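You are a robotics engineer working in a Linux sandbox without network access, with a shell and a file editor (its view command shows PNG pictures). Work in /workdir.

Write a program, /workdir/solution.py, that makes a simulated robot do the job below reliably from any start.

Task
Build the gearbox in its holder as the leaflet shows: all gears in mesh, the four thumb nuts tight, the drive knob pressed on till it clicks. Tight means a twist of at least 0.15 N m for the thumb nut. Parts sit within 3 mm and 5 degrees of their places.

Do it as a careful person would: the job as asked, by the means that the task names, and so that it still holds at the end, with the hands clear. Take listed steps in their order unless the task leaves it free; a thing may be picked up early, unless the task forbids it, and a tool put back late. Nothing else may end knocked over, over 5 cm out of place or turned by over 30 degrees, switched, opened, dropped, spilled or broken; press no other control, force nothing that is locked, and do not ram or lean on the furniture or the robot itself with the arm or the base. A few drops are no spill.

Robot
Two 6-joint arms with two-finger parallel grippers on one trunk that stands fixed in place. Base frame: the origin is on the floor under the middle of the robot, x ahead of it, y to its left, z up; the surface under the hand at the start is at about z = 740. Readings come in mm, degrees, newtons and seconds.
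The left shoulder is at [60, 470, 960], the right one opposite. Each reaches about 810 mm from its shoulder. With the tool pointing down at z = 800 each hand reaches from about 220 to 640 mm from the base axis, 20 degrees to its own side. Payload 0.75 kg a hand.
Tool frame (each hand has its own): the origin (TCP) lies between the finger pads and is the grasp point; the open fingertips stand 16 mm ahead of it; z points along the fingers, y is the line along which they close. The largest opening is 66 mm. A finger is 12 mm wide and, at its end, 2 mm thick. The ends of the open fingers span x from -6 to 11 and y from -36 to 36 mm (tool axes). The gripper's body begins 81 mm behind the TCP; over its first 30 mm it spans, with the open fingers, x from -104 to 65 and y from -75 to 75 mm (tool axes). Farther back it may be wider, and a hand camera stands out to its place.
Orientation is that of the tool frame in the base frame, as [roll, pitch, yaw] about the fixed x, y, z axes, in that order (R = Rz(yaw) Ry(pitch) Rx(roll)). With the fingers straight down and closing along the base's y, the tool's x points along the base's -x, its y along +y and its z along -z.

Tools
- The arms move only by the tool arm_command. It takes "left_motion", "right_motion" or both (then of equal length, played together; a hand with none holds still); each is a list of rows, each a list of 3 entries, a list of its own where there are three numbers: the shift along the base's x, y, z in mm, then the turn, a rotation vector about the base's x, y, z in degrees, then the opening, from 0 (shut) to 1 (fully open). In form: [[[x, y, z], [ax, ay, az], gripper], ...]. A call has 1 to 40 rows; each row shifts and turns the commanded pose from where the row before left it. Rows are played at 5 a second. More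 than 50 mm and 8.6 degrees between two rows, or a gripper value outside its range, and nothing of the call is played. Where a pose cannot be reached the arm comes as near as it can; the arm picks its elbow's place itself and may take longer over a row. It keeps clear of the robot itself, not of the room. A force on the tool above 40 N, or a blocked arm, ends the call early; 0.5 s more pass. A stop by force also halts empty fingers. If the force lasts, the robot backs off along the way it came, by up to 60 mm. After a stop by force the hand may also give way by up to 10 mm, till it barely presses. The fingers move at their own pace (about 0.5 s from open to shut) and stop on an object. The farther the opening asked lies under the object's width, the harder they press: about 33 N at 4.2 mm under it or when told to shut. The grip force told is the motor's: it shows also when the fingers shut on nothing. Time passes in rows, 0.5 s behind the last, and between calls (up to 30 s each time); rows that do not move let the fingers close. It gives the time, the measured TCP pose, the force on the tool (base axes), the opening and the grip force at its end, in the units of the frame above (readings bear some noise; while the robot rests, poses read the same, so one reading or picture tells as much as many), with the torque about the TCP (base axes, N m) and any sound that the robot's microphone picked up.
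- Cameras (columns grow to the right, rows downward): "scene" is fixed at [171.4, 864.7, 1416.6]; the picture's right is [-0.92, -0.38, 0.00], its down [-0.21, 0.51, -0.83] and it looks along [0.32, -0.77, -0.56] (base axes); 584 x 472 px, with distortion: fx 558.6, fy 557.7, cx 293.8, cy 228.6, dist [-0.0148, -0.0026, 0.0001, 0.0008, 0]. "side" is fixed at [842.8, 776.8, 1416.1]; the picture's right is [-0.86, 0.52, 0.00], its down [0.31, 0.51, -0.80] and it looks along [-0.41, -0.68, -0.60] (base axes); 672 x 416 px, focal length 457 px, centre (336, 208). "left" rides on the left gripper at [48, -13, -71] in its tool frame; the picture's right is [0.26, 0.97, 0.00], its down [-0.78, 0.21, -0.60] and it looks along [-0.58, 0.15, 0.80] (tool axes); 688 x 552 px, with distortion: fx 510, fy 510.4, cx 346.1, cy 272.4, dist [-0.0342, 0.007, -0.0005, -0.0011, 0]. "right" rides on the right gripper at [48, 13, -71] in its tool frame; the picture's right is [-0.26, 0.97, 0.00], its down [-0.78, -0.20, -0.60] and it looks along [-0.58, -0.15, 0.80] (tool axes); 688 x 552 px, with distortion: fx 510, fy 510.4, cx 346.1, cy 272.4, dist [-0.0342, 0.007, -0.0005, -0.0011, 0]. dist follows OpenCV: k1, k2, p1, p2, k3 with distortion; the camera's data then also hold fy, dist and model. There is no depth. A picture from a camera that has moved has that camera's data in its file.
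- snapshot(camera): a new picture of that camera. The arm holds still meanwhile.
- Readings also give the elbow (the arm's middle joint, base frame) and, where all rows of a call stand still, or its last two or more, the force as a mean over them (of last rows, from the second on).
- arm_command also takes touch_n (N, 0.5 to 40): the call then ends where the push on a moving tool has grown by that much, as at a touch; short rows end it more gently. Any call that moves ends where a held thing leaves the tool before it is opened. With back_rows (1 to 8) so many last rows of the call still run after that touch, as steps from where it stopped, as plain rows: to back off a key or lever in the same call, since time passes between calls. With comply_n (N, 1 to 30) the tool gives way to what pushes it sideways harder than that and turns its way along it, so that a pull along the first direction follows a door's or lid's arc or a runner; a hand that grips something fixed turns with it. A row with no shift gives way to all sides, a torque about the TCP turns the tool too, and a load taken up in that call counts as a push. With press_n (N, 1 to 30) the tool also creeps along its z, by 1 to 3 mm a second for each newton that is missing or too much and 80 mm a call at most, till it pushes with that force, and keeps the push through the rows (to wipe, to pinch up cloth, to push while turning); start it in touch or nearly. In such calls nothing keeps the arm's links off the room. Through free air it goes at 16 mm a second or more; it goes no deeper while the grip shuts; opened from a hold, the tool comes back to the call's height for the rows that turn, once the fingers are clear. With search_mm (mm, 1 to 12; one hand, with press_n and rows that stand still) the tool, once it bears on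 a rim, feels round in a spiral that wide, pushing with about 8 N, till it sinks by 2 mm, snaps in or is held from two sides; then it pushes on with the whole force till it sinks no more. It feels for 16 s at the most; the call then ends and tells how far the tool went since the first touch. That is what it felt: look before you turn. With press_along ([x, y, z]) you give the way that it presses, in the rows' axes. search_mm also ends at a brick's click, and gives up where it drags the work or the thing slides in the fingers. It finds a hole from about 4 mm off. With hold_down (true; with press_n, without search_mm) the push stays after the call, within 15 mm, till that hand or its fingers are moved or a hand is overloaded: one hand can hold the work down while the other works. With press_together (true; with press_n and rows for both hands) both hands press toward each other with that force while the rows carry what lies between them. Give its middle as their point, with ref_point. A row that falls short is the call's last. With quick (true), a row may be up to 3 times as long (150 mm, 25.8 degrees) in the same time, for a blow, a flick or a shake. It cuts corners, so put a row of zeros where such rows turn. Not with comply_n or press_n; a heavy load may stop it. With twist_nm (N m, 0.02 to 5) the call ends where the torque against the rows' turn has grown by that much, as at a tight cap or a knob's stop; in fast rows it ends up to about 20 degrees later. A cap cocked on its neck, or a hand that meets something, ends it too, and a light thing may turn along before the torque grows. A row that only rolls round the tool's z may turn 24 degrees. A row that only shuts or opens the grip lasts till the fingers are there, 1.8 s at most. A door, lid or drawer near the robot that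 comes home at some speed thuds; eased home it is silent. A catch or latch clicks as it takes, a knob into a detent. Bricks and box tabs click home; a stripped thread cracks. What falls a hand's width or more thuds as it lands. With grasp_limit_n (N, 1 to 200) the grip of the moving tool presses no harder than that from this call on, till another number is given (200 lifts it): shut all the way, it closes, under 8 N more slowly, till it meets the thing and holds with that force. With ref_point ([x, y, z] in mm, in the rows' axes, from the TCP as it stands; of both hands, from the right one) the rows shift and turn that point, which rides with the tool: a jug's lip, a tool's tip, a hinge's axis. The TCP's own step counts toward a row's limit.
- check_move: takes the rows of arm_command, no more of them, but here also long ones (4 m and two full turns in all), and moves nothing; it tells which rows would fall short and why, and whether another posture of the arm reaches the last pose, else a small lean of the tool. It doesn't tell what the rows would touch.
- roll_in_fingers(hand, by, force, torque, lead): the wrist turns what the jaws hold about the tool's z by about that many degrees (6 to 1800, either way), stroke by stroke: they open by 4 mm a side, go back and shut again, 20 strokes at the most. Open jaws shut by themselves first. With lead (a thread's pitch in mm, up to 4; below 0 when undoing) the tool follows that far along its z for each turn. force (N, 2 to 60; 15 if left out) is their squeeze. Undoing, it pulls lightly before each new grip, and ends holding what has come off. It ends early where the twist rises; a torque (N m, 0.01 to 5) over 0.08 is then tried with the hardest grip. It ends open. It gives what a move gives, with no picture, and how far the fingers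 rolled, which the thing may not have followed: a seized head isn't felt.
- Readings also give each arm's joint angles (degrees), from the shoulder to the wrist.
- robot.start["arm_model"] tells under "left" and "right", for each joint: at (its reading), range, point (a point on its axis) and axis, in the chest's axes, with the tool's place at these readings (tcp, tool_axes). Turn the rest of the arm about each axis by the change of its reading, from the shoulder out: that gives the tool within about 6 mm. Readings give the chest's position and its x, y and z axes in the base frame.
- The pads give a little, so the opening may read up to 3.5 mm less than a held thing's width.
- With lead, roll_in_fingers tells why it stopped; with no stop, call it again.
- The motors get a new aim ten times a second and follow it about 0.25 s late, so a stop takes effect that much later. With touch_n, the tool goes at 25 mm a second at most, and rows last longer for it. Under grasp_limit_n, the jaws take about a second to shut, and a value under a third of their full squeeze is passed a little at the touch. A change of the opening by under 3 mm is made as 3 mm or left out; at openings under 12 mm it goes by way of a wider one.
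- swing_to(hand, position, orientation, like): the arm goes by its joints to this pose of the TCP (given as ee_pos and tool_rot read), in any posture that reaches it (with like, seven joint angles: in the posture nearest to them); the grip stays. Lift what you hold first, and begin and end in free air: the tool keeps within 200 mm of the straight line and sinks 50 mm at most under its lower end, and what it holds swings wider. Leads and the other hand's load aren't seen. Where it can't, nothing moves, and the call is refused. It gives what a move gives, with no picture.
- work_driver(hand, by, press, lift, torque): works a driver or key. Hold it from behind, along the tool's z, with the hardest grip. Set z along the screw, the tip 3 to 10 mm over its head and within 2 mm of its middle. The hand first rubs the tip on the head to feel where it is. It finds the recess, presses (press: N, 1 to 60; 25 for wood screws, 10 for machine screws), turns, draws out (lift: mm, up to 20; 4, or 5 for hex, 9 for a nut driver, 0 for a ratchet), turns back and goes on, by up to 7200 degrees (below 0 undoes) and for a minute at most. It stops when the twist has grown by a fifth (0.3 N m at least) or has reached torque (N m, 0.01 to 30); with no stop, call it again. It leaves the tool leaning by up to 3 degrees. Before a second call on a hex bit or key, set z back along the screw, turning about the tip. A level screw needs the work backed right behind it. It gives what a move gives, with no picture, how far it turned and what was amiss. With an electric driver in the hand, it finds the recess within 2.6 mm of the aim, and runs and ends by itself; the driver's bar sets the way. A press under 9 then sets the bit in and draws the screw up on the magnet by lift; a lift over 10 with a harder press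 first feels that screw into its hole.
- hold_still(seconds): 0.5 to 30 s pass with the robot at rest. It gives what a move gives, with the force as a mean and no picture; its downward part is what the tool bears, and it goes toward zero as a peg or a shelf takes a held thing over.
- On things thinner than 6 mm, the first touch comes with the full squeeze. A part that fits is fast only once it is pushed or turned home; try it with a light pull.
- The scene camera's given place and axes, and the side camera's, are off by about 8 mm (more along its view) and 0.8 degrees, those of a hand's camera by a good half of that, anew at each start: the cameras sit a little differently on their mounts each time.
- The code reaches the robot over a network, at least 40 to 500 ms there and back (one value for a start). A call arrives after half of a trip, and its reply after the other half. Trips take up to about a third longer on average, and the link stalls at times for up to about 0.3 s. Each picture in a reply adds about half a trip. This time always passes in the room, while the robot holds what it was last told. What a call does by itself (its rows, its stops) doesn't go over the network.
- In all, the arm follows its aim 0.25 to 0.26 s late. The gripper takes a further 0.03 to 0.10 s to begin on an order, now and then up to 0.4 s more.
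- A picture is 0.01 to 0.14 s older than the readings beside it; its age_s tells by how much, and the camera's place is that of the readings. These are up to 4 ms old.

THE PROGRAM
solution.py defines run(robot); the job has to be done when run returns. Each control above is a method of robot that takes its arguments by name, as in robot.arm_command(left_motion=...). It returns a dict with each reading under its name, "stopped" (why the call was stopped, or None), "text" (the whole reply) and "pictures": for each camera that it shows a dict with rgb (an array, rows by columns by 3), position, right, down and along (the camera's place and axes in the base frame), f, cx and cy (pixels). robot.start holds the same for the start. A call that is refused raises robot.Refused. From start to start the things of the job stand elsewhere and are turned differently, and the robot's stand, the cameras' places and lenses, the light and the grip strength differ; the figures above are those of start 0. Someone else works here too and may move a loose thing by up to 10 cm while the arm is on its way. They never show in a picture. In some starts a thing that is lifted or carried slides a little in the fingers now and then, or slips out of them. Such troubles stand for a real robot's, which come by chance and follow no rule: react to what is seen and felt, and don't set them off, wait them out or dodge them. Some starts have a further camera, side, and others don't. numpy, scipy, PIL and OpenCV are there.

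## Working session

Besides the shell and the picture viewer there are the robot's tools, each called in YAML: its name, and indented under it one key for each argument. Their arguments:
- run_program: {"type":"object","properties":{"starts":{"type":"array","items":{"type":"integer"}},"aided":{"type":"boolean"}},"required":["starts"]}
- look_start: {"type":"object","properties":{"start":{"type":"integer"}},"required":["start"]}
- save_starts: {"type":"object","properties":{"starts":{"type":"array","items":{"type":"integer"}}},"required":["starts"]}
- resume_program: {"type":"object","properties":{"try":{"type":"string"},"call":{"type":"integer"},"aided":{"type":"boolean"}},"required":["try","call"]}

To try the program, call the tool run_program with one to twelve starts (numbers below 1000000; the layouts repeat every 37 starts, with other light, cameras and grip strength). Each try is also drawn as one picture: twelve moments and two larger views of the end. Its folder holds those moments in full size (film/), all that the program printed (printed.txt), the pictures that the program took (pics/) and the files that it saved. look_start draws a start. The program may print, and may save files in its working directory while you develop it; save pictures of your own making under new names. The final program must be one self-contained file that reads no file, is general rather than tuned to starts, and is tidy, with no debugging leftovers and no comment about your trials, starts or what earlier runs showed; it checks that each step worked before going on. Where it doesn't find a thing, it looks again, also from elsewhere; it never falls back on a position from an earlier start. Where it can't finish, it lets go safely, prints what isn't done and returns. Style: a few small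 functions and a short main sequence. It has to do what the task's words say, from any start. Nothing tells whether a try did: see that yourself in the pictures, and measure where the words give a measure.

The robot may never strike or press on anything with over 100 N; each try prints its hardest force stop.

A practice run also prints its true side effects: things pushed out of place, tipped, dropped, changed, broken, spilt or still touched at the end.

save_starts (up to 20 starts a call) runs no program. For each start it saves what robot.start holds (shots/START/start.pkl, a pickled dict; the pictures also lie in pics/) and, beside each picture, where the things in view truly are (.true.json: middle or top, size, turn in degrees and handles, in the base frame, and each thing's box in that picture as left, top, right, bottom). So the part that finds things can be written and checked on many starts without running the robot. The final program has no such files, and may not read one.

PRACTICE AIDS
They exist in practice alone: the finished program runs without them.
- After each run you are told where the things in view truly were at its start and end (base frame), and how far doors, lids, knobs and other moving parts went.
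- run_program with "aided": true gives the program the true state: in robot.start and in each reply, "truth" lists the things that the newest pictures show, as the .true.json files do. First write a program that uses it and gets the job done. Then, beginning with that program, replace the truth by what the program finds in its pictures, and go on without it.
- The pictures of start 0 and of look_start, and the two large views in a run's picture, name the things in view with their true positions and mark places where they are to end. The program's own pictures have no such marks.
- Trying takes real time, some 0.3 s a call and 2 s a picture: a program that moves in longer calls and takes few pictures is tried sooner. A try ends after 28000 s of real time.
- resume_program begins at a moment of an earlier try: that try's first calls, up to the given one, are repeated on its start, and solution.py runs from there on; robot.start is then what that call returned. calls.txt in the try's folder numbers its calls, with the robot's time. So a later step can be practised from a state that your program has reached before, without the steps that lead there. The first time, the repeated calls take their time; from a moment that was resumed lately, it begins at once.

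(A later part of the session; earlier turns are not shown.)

```bash
cd /workdir/dev; ls -la; cat build.sh; wc -l vis.py arm.py parts.py cell.py plan.py job.py last.py devlog.py; cat vis.py
```

```text
total 118780
drwxr-xr-x 3 agent agent     4096 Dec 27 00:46 .
drwxr-xr-x 9 agent agent     4096 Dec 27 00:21 ..
-rw-r--r-- 1 agent agent    16207 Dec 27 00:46 arm.py
-rw-r--r-- 1 agent agent   158522 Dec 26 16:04 base.pkl
-rwxr-xr-x 1 agent agent      228 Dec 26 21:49 build.sh
-rw-r--r-- 1 agent agent     1769 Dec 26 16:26 c1.py
-rw-r--r-- 1 agent agent    17177 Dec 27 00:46 cell.py
-rw-r--r-- 1 agent agent     1512 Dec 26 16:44 col.py
-rw-r--r-- 1 agent agent     3696 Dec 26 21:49 devlog.py
-rw-r--r-- 1 agent agent     1419 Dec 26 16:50 exp10.py
-rw-r--r-- 1 agent agent     2010 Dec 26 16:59 exp11.py
-rw-r--r-- 1 agent agent     1592 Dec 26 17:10 exp12.py
-rw-r--r-- 1 agent agent      358 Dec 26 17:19 exp13.py
-rw-r--r-- 1 agent agent      114 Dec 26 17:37 exp14.py
-rw-r--r-- 1 agent agent     4001 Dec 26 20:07 exp15.py
-rw-r--r-- 1 agent agent     3482 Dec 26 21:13 exp16.py
-rw-r--r-- 1 agent agent      788 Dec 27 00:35 exp17.py
-rw-r--r-- 1 agent agent     1642 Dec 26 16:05 exp4.py
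-rw-r--r-- 1 agent agent      944 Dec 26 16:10 exp5.py
-rw-r--r-- 1 agent agent     1533 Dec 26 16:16 exp6.py
-rw-r--r-- 1 agent agent     1223 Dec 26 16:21 exp7.py
-rw-r--r-- 1 agent agent     1400 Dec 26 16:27 exp8.py
-rw-r--r-- 1 agent agent     1124 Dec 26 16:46 exp9.py
-rw-r--r-- 1 agent agent      637 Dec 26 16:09 f1.py
-rw-r--r-- 1 agent agent      616 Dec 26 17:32 f10.py
-rw-r--r-- 1 agent agent      974 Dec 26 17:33 f11.py
-rw-r--r-- 1 agent agent      482 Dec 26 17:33 f12.py
-rw-r--r-- 1 agent agent     1104 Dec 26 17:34 f13.py
-rw-r--r-- 1 agent agent      477 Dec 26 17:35 f14.py
-rw-r--r-- 1 agent agent      258 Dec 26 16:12 f2.py
-rw-r--r-- 1 agent agent      383 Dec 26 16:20 f3.py
-rw-r--r-- 1 agent agent      497 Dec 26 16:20 f4.py
-rw-r--r-- 1 agent agent      417 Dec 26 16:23 f5.py
-rw-r--r-- 1 agent agent      301 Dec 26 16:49 f6.py
-rw-r--r-- 1 agent agent      458 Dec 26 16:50 f7.py
-rw-r--r-- 1 agent agent      683 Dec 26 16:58 f8.py
-rw-r--r-- 1 agent agent      767 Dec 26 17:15 f9.py
-rw-r--r-- 1 agent agent     1504 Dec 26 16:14 fg.py
-rw-r--r-- 1 agent agent     1930 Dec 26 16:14 fg2.py
-rw-r--r-- 1 agent agent  3058941 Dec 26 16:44 fit_bal.pkl
-rw-r--r-- 1 agent agent  9394428 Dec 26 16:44 fit_gea.pkl
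-rw-r--r-- 1 agent agent 20820926 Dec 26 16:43 fit_mid.pkl
-rw-r--r-- 1 agent agent 19907110 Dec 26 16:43 fit_out.pkl
-rw-r--r-- 1 agent agent  4702811 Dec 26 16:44 fit_pla.pkl
-rw-r--r-- 1 agent agent 54040873 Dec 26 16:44 fit_rin.pkl
-rw-r--r-- 1 agent agent  4889574 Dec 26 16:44 fit_sun.pkl
-rw-r--r-- 1 agent agent  3420799 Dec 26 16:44 fit_thu.pkl
-rw-r--r-- 1 agent agent     1205 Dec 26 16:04 g1.py
-rw-r--r-- 1 agent agent     1014 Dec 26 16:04 g2.py
-rw-r--r-- 1 agent agent     1184 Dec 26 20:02 h1.py
-rw-r--r-- 1 agent agent     2276 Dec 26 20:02 h2.py
-rw-r--r-- 1 agent agent      649 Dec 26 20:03 h3.py
-rw-r--r-- 1 agent agent     1475 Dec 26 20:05 h4.py
-rw-r--r-- 1 agent agent     1038 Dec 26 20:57 h5.py
-rw-r--r-- 1 agent agent      977 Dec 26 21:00 h6.py
-rw-r--r-- 1 agent agent      945 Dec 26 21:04 h7.py
-rw-r--r-- 1 agent agent     6116 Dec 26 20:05 holders.pkl
-rw-r--r-- 1 agent agent      398 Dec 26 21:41 i1.py
-rw-r--r-- 1 agent agent     1082 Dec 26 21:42 i2.py
-rw-r--r-- 1 agent agent     1377 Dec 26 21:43 i3.py
-rw-r--r-- 1 agent agent      519 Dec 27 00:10 j1.py
-rw-r--r-- 1 agent agent      963 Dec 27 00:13 j2.py
-rw-r--r-- 1 agent agent     2389 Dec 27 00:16 j3.py
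-rw-r--r-- 1 agent agent     1337 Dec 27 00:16 j4.py
-rw-r--r-- 1 agent agent      533 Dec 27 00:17 j5.py
-rw-r--r-- 1 agent agent   542175 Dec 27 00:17 j6.pkl
-rw-r--r-- 1 agent agent     1246 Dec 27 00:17 j6.py
-rw-r--r-- 1 agent agent    15005 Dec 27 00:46 job.py
-rw-r--r-- 1 agent agent      274 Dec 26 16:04 k1.py
-rw-r--r-- 1 agent agent     1662 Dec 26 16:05 k2.py
-rw-r--r-- 1 agent agent    50889 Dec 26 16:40 k3.pkl
-rw-r--r-- 1 agent agent      883 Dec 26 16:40 k3.py
-rw-r--r-- 1 agent agent     1813 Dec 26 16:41 k4.py
-rw-r--r-- 1 agent agent     1020 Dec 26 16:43 k5.pkl
-rw-r--r-- 1 agent agent     1493 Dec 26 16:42 k5.py
-rw-r--r-- 1 agent agent      966 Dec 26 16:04 kin.py
-rw-r--r-- 1 agent agent     8731 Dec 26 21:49 last.py
-rw-r--r-- 1 agent agent   102342 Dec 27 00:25 layouts.pkl
-rw-r--r-- 1 agent agent     4740 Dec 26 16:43 m1.py
-rw-r--r-- 1 agent agent     1182 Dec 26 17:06 m2.py
-rw-r--r-- 1 agent agent     2418 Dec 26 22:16 mock.py
drwxr-xr-x 2 agent agent     4096 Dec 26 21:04 old1
-rw-r--r-- 1 agent agent      970 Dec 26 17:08 p1.py
-rw-r--r-- 1 agent agent      556 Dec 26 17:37 p2.py
-rw-r--r-- 1 agent agent     8610 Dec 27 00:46 parts.py
-rw-r--r-- 1 agent agent     5870 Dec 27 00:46 plan.py
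-rw-r--r-- 1 agent agent      662 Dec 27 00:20 q1.py
-rw-r--r-- 1 agent agent      391 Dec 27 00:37 q10.py
-rw-r--r-- 1 agent agent      204 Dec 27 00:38 q11.pkl
-rw-r--r-- 1 agent agent     1924 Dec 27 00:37 q11.py
-rw-r--r-- 1 agent agent     1395 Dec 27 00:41 q12.py
-rw-r--r-- 1 agent agent     1897 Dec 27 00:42 q13.py
-rw-r--r-- 1 agent agent     1820 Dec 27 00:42 q14.py
-rw-r--r-- 1 agent agent      291 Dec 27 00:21 q2.py
-rw-r--r-- 1 agent agent      894 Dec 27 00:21 q3.py
-rw-r--r-- 1 agent agent      770 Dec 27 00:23 q4.py
-rw-r--r-- 1 agent agent      968 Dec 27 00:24 q5.py
-rw-r--r-- 1 agent agent      377 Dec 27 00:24 q6.py
-rw-r--r-- 1 agent agent      397 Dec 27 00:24 q7.py
-rw-r--r-- 1 agent agent     2190 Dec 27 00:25 q8.py
-rw-r--r-- 1 agent agent      364 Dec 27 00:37 q9.py
-rw-r--r-- 1 agent agent     3472 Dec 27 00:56 s0.txt
-rw-r--r-- 1 agent agent      730 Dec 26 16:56 s1.py
-rw-r--r-- 1 agent agent     2761 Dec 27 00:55 s1.txt
-rw-r--r-- 1 agent agent     3276 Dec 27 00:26 sim.py
-rw-r--r-- 1 agent agent      485 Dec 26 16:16 t1.py
-rw-r--r-- 1 agent agent      499 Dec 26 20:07 t2.py
-rw-r--r-- 1 agent agent     5451 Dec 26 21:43 tools.py
-rw-r--r-- 1 agent agent      299 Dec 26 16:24 v1.py
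-rw-r--r-- 1 agent agent      106 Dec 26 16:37 v2.py
-rw-r--r-- 1 agent agent      399 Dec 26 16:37 v3.py
-rw-r--r-- 1 agent agent      383 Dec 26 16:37 v4.py
-rw-r--r-- 1 agent agent      642 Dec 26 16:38 v5.py
-rw-r--r-- 1 agent agent      181 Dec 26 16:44 v6.py
-rw-r--r-- 1 agent agent      401 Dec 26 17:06 v7.py
-rw-r--r-- 1 agent agent      549 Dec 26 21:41 v8.py
-rw-r--r-- 1 agent agent    12351 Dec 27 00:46 vis.py
#!/bin/bash
cd /workdir/dev; cat vis.py arm.py parts.py cell.py plan.py job.py last.py devlog.py "$@" | grep -v -E '^from (vis|arm|parts|cell|job|plan|tools|devlog) import' > ../solution.py; python3 -m py_compile ../solution.py
  270 vis.py
  309 arm.py
  235 parts.py
  313 cell.py
  110 plan.py
  323 job.py
  196 last.py
   59 devlog.py
 1815 total
from itertools import product

import cv2
import numpy as np
from scipy.spatial import ConvexHull
from scipy.spatial.transform import Rotation


def frame(pos=(0, 0, 0), rot=None):
    T = np.eye(4)
    T[:3, 3] = pos
    if rot is not None:
        T[:3, :3] = rot
    return T


def turn(x=0.0, y=0.0, z=0.0):
    return frame(rot=Rotation.from_rotvec([x, y, z], degrees=True).as_matrix())


def shift(x=0.0, y=0.0, z=0.0):
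    return frame((x, y, z))


def inv(T):
    return frame(-T[:3, :3].T @ T[:3, 3], T[:3, :3].T)


def apply(T, P):
    return np.asarray(P, float) @ T[:3, :3].T + T[:3, 3]


def twist(T):
    return np.r_[T[:3, 3], Rotation.from_matrix(T[:3, :3]).as_rotvec(degrees=True)]


def untwist(v):
    return shift(*v[:3]) @ turn(*v[3:])


def yaw_of(T):
    return np.degrees(np.arctan2(T[1, 0] - T[0, 1], T[0, 0] + T[1, 1]))


def tilt_of(T):
    return np.degrees(np.arccos(np.clip(T[2, 2], -1, 1)))


def upright(T):
    return shift(*T[:3, 3]) @ turn(z=yaw_of(T))


def wrap(angle, period=360):
    return (angle + period / 2) % period - period / 2


class Shape:
    """Edges that a part shows, and the solids that hide what lies behind it."""

    def __init__(self):
        self.points, self.tangents = np.zeros((0, 3)), np.zeros((0, 3))
        self.walls, self.tubes, self.hulls = np.zeros((0, 4)), [], []

    def edge(self, P, T):
        self.points, self.tangents = np.r_[self.points, P], np.r_[self.tangents, T]

    def circle(self, r, z, x=0.0, y=0.0, n=40):
        a = np.arange(n) * 2 * np.pi / n
        self.edge(np.c_[x + r * np.cos(a), y + r * np.sin(a), np.full(n, z)], np.c_[-np.sin(a), np.cos(a), 0 * a])

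    def line(self, p, q, n):
        p, q = np.array(p, float), np.array(q, float)
        self.edge(p + np.outer((np.arange(n) + 0.5) / n, q - p), np.tile((q - p) / np.linalg.norm(q - p), (n, 1)))

    def wall(self, r, z0, z1, x=0.0, y=0.0, n=6):
        z = z0 + (np.arange(n) + 0.5) / n * (z1 - z0)
        self.walls = np.r_[self.walls, np.c_[np.full(n, x), np.full(n, y), z, np.full(n, r)]]

    def tube(self, r, z0, z1, x=0.0, y=0.0, bore=0.0):
        self.tubes.append((x, y, r, bore, z0, z1))

    def drum(self, r, z0, z1, x=0.0, y=0.0, bore=0.0, n=32):
        self.circle(r, z1, x, y, n)
        self.circle(r, z0, x, y, n)
        self.wall(r, z0, z1, x, y, n // 6)
        self.tube(r, z0, z1, x, y, bore)
        if bore:
            self.circle(bore, z1, x, y, n * 2 // 3)

    def pin(self, z0, z1, x=0.0, y=0.0):
        """A steel pin with a chamfered top."""
        self.drum(3.9, z0, z1 - 1.4, x, y, n=12)
        self.wall(3.9, z0, z1 - 1.4, x, y, 8)
        self.circle(2.65, z1, x, y, 12)
        self.tube(2.65, z1 - 1.6, z1, x, y)

    def gear(self, height):
        """Twelve teeth with pointed ends, one of them along x."""
        self.tube(9.5, 0, height)
        lo, hi = 1.4, height - 1.4
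        for k in range(12):
            T = turn(z=30 * k)
            self.hull(apply(T, [(r, s * w, z) for r, w in ((9, 1.6), (11.8, 1.6), (13.6, 0.55)) for s in (-1, 1) for z in (lo, hi)]))
            for s in (-1, 1):
                self.line(*apply(T, [(13.6, 0.55 * s, lo), (13.6, 0.55 * s, hi)]), 3)
                self.line(*apply(T, [(10, 0.95 * s, height), (12, 0.95 * s, height)]), 2)
                for z in (lo, hi):
                    self.line(*apply(T, [(11.8, 1.6 * s, z), (13.6, 0.55 * s, z)]), 1)
                    self.line(*apply(T, [(10, 1.6 * s, z), (11.8, 1.6 * s, z)]), 1)

    def hull(self, corners):
        self.hulls.append(np.unique(ConvexHull(corners).equations.round(6), axis=0))

    def box(self, hx, hy, z0, z1, x=0.0, y=0.0):
        self.hull([(x + i * hx, y + j * hy, z) for i in (-1, 1) for j in (-1, 1) for z in (z0, z1)])

    def add(self, other, z):
        """Take in another shape of round parts, raised by z."""
        self.edge(other.points + (0, 0, z), other.tangents)
        self.walls = np.r_[self.walls, other.walls + (0, 0, z, 0)]
        self.tubes += [(*tube[:4], tube[4] + z, tube[5] + z) for tube in other.tubes]

    def samples(self, eye):
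        """Points and tangents of the edges, with the outlines of round walls, that the eye does not see end on."""
        d = eye[:2] - self.walls[:, :2]
        a, b = np.arctan2(d[:, 1], d[:, 0]), np.arccos(np.minimum(self.walls[:, 3] / np.hypot(*d.T), 1))
        sides = [self.walls[:, :3] + self.walls[:, 3:] * np.c_[np.cos(c), np.sin(c), 0 * c] for c in (a + b, a - b)]
        P, tangent = np.vstack([self.points] + sides), np.r_[self.tangents, np.tile([0, 0, 1.0], (2 * len(d), 1))]
        across = np.abs(((P - eye) * tangent).sum(1)) < 0.98 * np.linalg.norm(P - eye, axis=1)
        return P[across], tangent[across]

    def hides(self, P, eye):
        """Which points lie behind this shape's solids; all in the shape's own frame."""
        D = eye - P
        span = np.linalg.norm(D, axis=1)
        D = D / span[:, None] + 1e-9
        hidden = np.zeros(len(P), bool)
        for x, y, r, bore, z0, z1 in self.tubes:
            t = (np.array([[z0 + 0.05], [z1 - 0.05]]) - P[:, 2]) / D[:, 2]
            lo, hi = np.maximum(t.min(0), 0), np.minimum(t.max(0), span)
            a, off = (D[:, :2] ** 2).sum(1), P[:, :2] - (x, y)
            mid = -(off * D[:, :2]).sum(1) / a
            miss = (off ** 2).sum(1) - mid ** 2 * a
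            inside = []
            for radius in (r - 0.05, bore + 0.05):
                half = np.sqrt(np.maximum(radius ** 2 - miss, 0) / a)
                inside.append(np.maximum(np.minimum(hi, mid + half) - np.maximum(lo, mid - half), 0))
            hidden |= inside[0] - inside[1] > 0.2
        for planes in self.hulls:
            rate, gap = D @ planes[:, :3].T, P @ planes[:, :3].T + planes[:, 3] + 0.05
            t = -gap / rate
            lo = np.maximum(np.where(rate < 0, t, -1e9).max(1), 0)
            hidden |= np.minimum(np.where(rate > 0, t, 1e9).min(1), span) - lo > 0.2
        return hidden


class Picture:
    """One camera picture; poses handed to it are in the camera's frame."""

    def __init__(self, data):
        self.rgb = np.ascontiguousarray(data['rgb'])
        self.focal = np.array([data['f'], data.get('fy', data['f'])])
        self.centre = np.array([data['cx'], data['cy']])
        self.dist = np.array(data.get('dist', np.zeros(5)), float)
        self.size = np.array(self.rgb.shape[1::-1])
        self.smooth = cv2.GaussianBlur(self.rgb.astype(np.float32), (0, 0), 0.7)
        self._slopes = None

    def project(self, P):
        x, y = (P[:, :2] / np.maximum(P[:, 2:], 1.0)).T
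        k1, k2, p1, p2, _ = self.dist
        r2 = np.minimum(x * x + y * y, 2.0)
        k = 1 + k1 * r2 + k2 * r2 * r2
        return self.centre + self.focal * np.c_[x * k + 2 * p1 * x * y + p2 * (r2 + 2 * x * x),
                                                y * k + 2 * p2 * x * y + p1 * (r2 + 2 * y * y)]

    def rays(self, uv):
        K = np.array([[self.focal[0], 0, self.centre[0]], [0, self.focal[1], self.centre[1]], [0, 0, 1]])
        flat = cv2.undistortPoints(np.array(uv, float).reshape(-1, 1, 2), K, self.dist).reshape(-1, 2)
        return np.c_[flat, np.ones(len(flat))]

    def colours(self, uv):
        uv = uv.astype(np.float32)
        flat = uv.reshape(len(uv), -1, 2)
        out = cv2.remap(self.smooth, flat[..., 0], flat[..., 1], cv2.INTER_LINEAR, borderMode=cv2.BORDER_REPLICATE)
        return out.reshape(uv.shape[:-1] + (3,))

    def outline(self, shape, T, others=()):
        """Index, point, pixel and picture normal of each edge sample that is in plain view."""
        eye = inv(T)[:3, 3]
        P, tangent = shape.samples(eye)
        C = apply(T, P)
        uv = self.project(C)
        along = self.project(apply(T, P + 0.1 * tangent)) - uv
        length = np.linalg.norm(along, axis=1)
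        seen = (C[:, 2] > 20) & (uv > 4).all(1) & (uv < self.size - 5).all(1)
        seen[seen] = ~shape.hides(P[seen], eye)
        for other, U in others:
            seen[seen] = ~other.hides(apply(inv(U), C[seen]), inv(U)[:3, 3])
        return np.flatnonzero(seen), P[seen], uv[seen], along[seen, ::-1] * (1, -1) / length[seen, None]

    def find_edges(self, uv, normal, reach):
        """Offset along each normal to the likeliest colour step, and that step's strength."""
        s = np.arange(-np.ceil(reach) - 1, np.ceil(reach) + 1.1, 0.5)
        line = uv[:, None] + s[:, None] * normal[:, None]
        side = normal[:, None, ::-1] * (1, -1)
        profile = sum(self.colours(line + k * side) for k in (-1.2, 0, 1.2)) / 3
        step = np.linalg.norm(profile[:, 2:] - profile[:, :-2], axis=2)
        light = np.sqrt(profile[:, 2:-2].mean(2) + 25) / 10
        peak = (step[:, 1:-1] >= step[:, 2:]) & (step[:, 1:-1] > step[:, :-2])
        merit = peak * np.sqrt(step[:, 1:-1] / light) * np.exp(-0.5 * (s[2:-2] / (0.7 * reach)) ** 2)
        best, rows = merit.argmax(1), np.arange(len(uv))
        a, b, c = (step[rows, best + k] for k in range(3))
        offset = s[best + 2] + 0.25 * (a - c) / np.minimum(a - 2 * b + c, -1e-6)
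        found = merit[rows, best] > 0
        return offset * found, b * found / light[rows, best]

    def slopes(self):
        """Half-size maps of how strongly the colour changes in each of eight directions."""
        if self._slopes is None:
            small = np.sqrt(cv2.pyrDown(self.smooth) + 10)
            gx, gy = (cv2.Sobel(small, cv2.CV_32F, *d, scale=0.125) for d in ((1, 0), (0, 1)))
            maps = [np.linalg.norm(gx * np.cos(a) + gy * np.sin(a), axis=2) for a in np.arange(8) * np.pi / 8]
            sharp = [np.minimum(np.maximum(maps[i] - maps[(i + 4) % 8], 0), 0.7) for i in range(8)]
            self._slopes = [cv2.GaussianBlur(cv2.dilate(m, np.ones((3, 3))), (0, 0), 1.0).astype(np.float32) for m in sharp]
        return self._slopes

    def search(self, shape, guesses, reach, others=()):
        """The guesses, each swung about the camera to where its outline matches best; best first."""
        k = int(reach // 2) + 1
        maps = [np.pad(m, k) for m in self.slopes()]
        found = []
        for T in guesses:
            _, P, uv, normal = self.outline(shape, T, others)
            if len(uv) < 12:
                continue
            pick = slice(None, None, 1 + len(uv) // 250)
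            bins = np.round(np.arctan2(normal[pick, 1], normal[pick, 0]) * 8 / np.pi).astype(int) % 8
            score = sum(maps[b][v:v + 2 * k + 1, u:u + 2 * k + 1] for b, (u, v) in zip(bins, (uv[pick] / 2).round().astype(int)))
            move = 2.0 * (np.array(np.unravel_index(score.argmax(), score.shape))[::-1] - k)
            a, b = (r / np.linalg.norm(r) for r in self.rays([uv.mean(0), uv.mean(0) + move]))
            found.append((score.max() / len(bins), turn(*np.degrees(np.cross(a, b))) @ T))
        return sorted(found, key=lambda f: -f[0])

    def fit(self, shape, T, spread, others=(), reaches=(6, 4, 3, 2, 2), prior=None, about=np.eye(4)):
        """Pose whose edges lie on the picture's, held near the prior by spread (mm, degrees) in a frame on the shape.

        Also gives the share of the visible edge that was matched, and the pose's information matrix."""
        prior = T if prior is None else prior
        hold = np.array([twist(inv(about) @ untwist(e) @ about) for e in 0.01 * np.eye(6)]) * 100 / spread
        hold = hold @ hold.T
        share, info = 0.0, hold
        for reach in reaches:
            _, P, uv, normal = self.outline(shape, T, others)
            if len(P) < 12:
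                return T, 0.0, hold
            offset, strength = self.find_edges(uv, normal, reach)
            goal = uv + offset[:, None] * normal
            trust = np.clip((strength - 1.5) / 5, 0, 1)
            for _ in range(3):
                C = apply(T, P)
                miss = ((goal - self.project(C)) * normal).sum(1)
                g = normal * self.focal / C[:, 2:]
                g = np.c_[g, -(g * C[:, :2]).sum(1) / C[:, 2]] @ T[:3, :3]
                J = np.c_[g, np.radians(np.cross(P, g))]
                w = trust / (1 + (miss / (0.2 * reach + 0.1)) ** 2)
                info = J.T @ (J * w[:, None]) + hold
                T = T @ untwist(np.linalg.solve(info, J.T @ (w * miss) + hold @ twist(inv(T) @ prior)))
            share = float(np.mean((np.abs(miss) < 1.0) & (strength > 2.5)))
        return T, share, info
```

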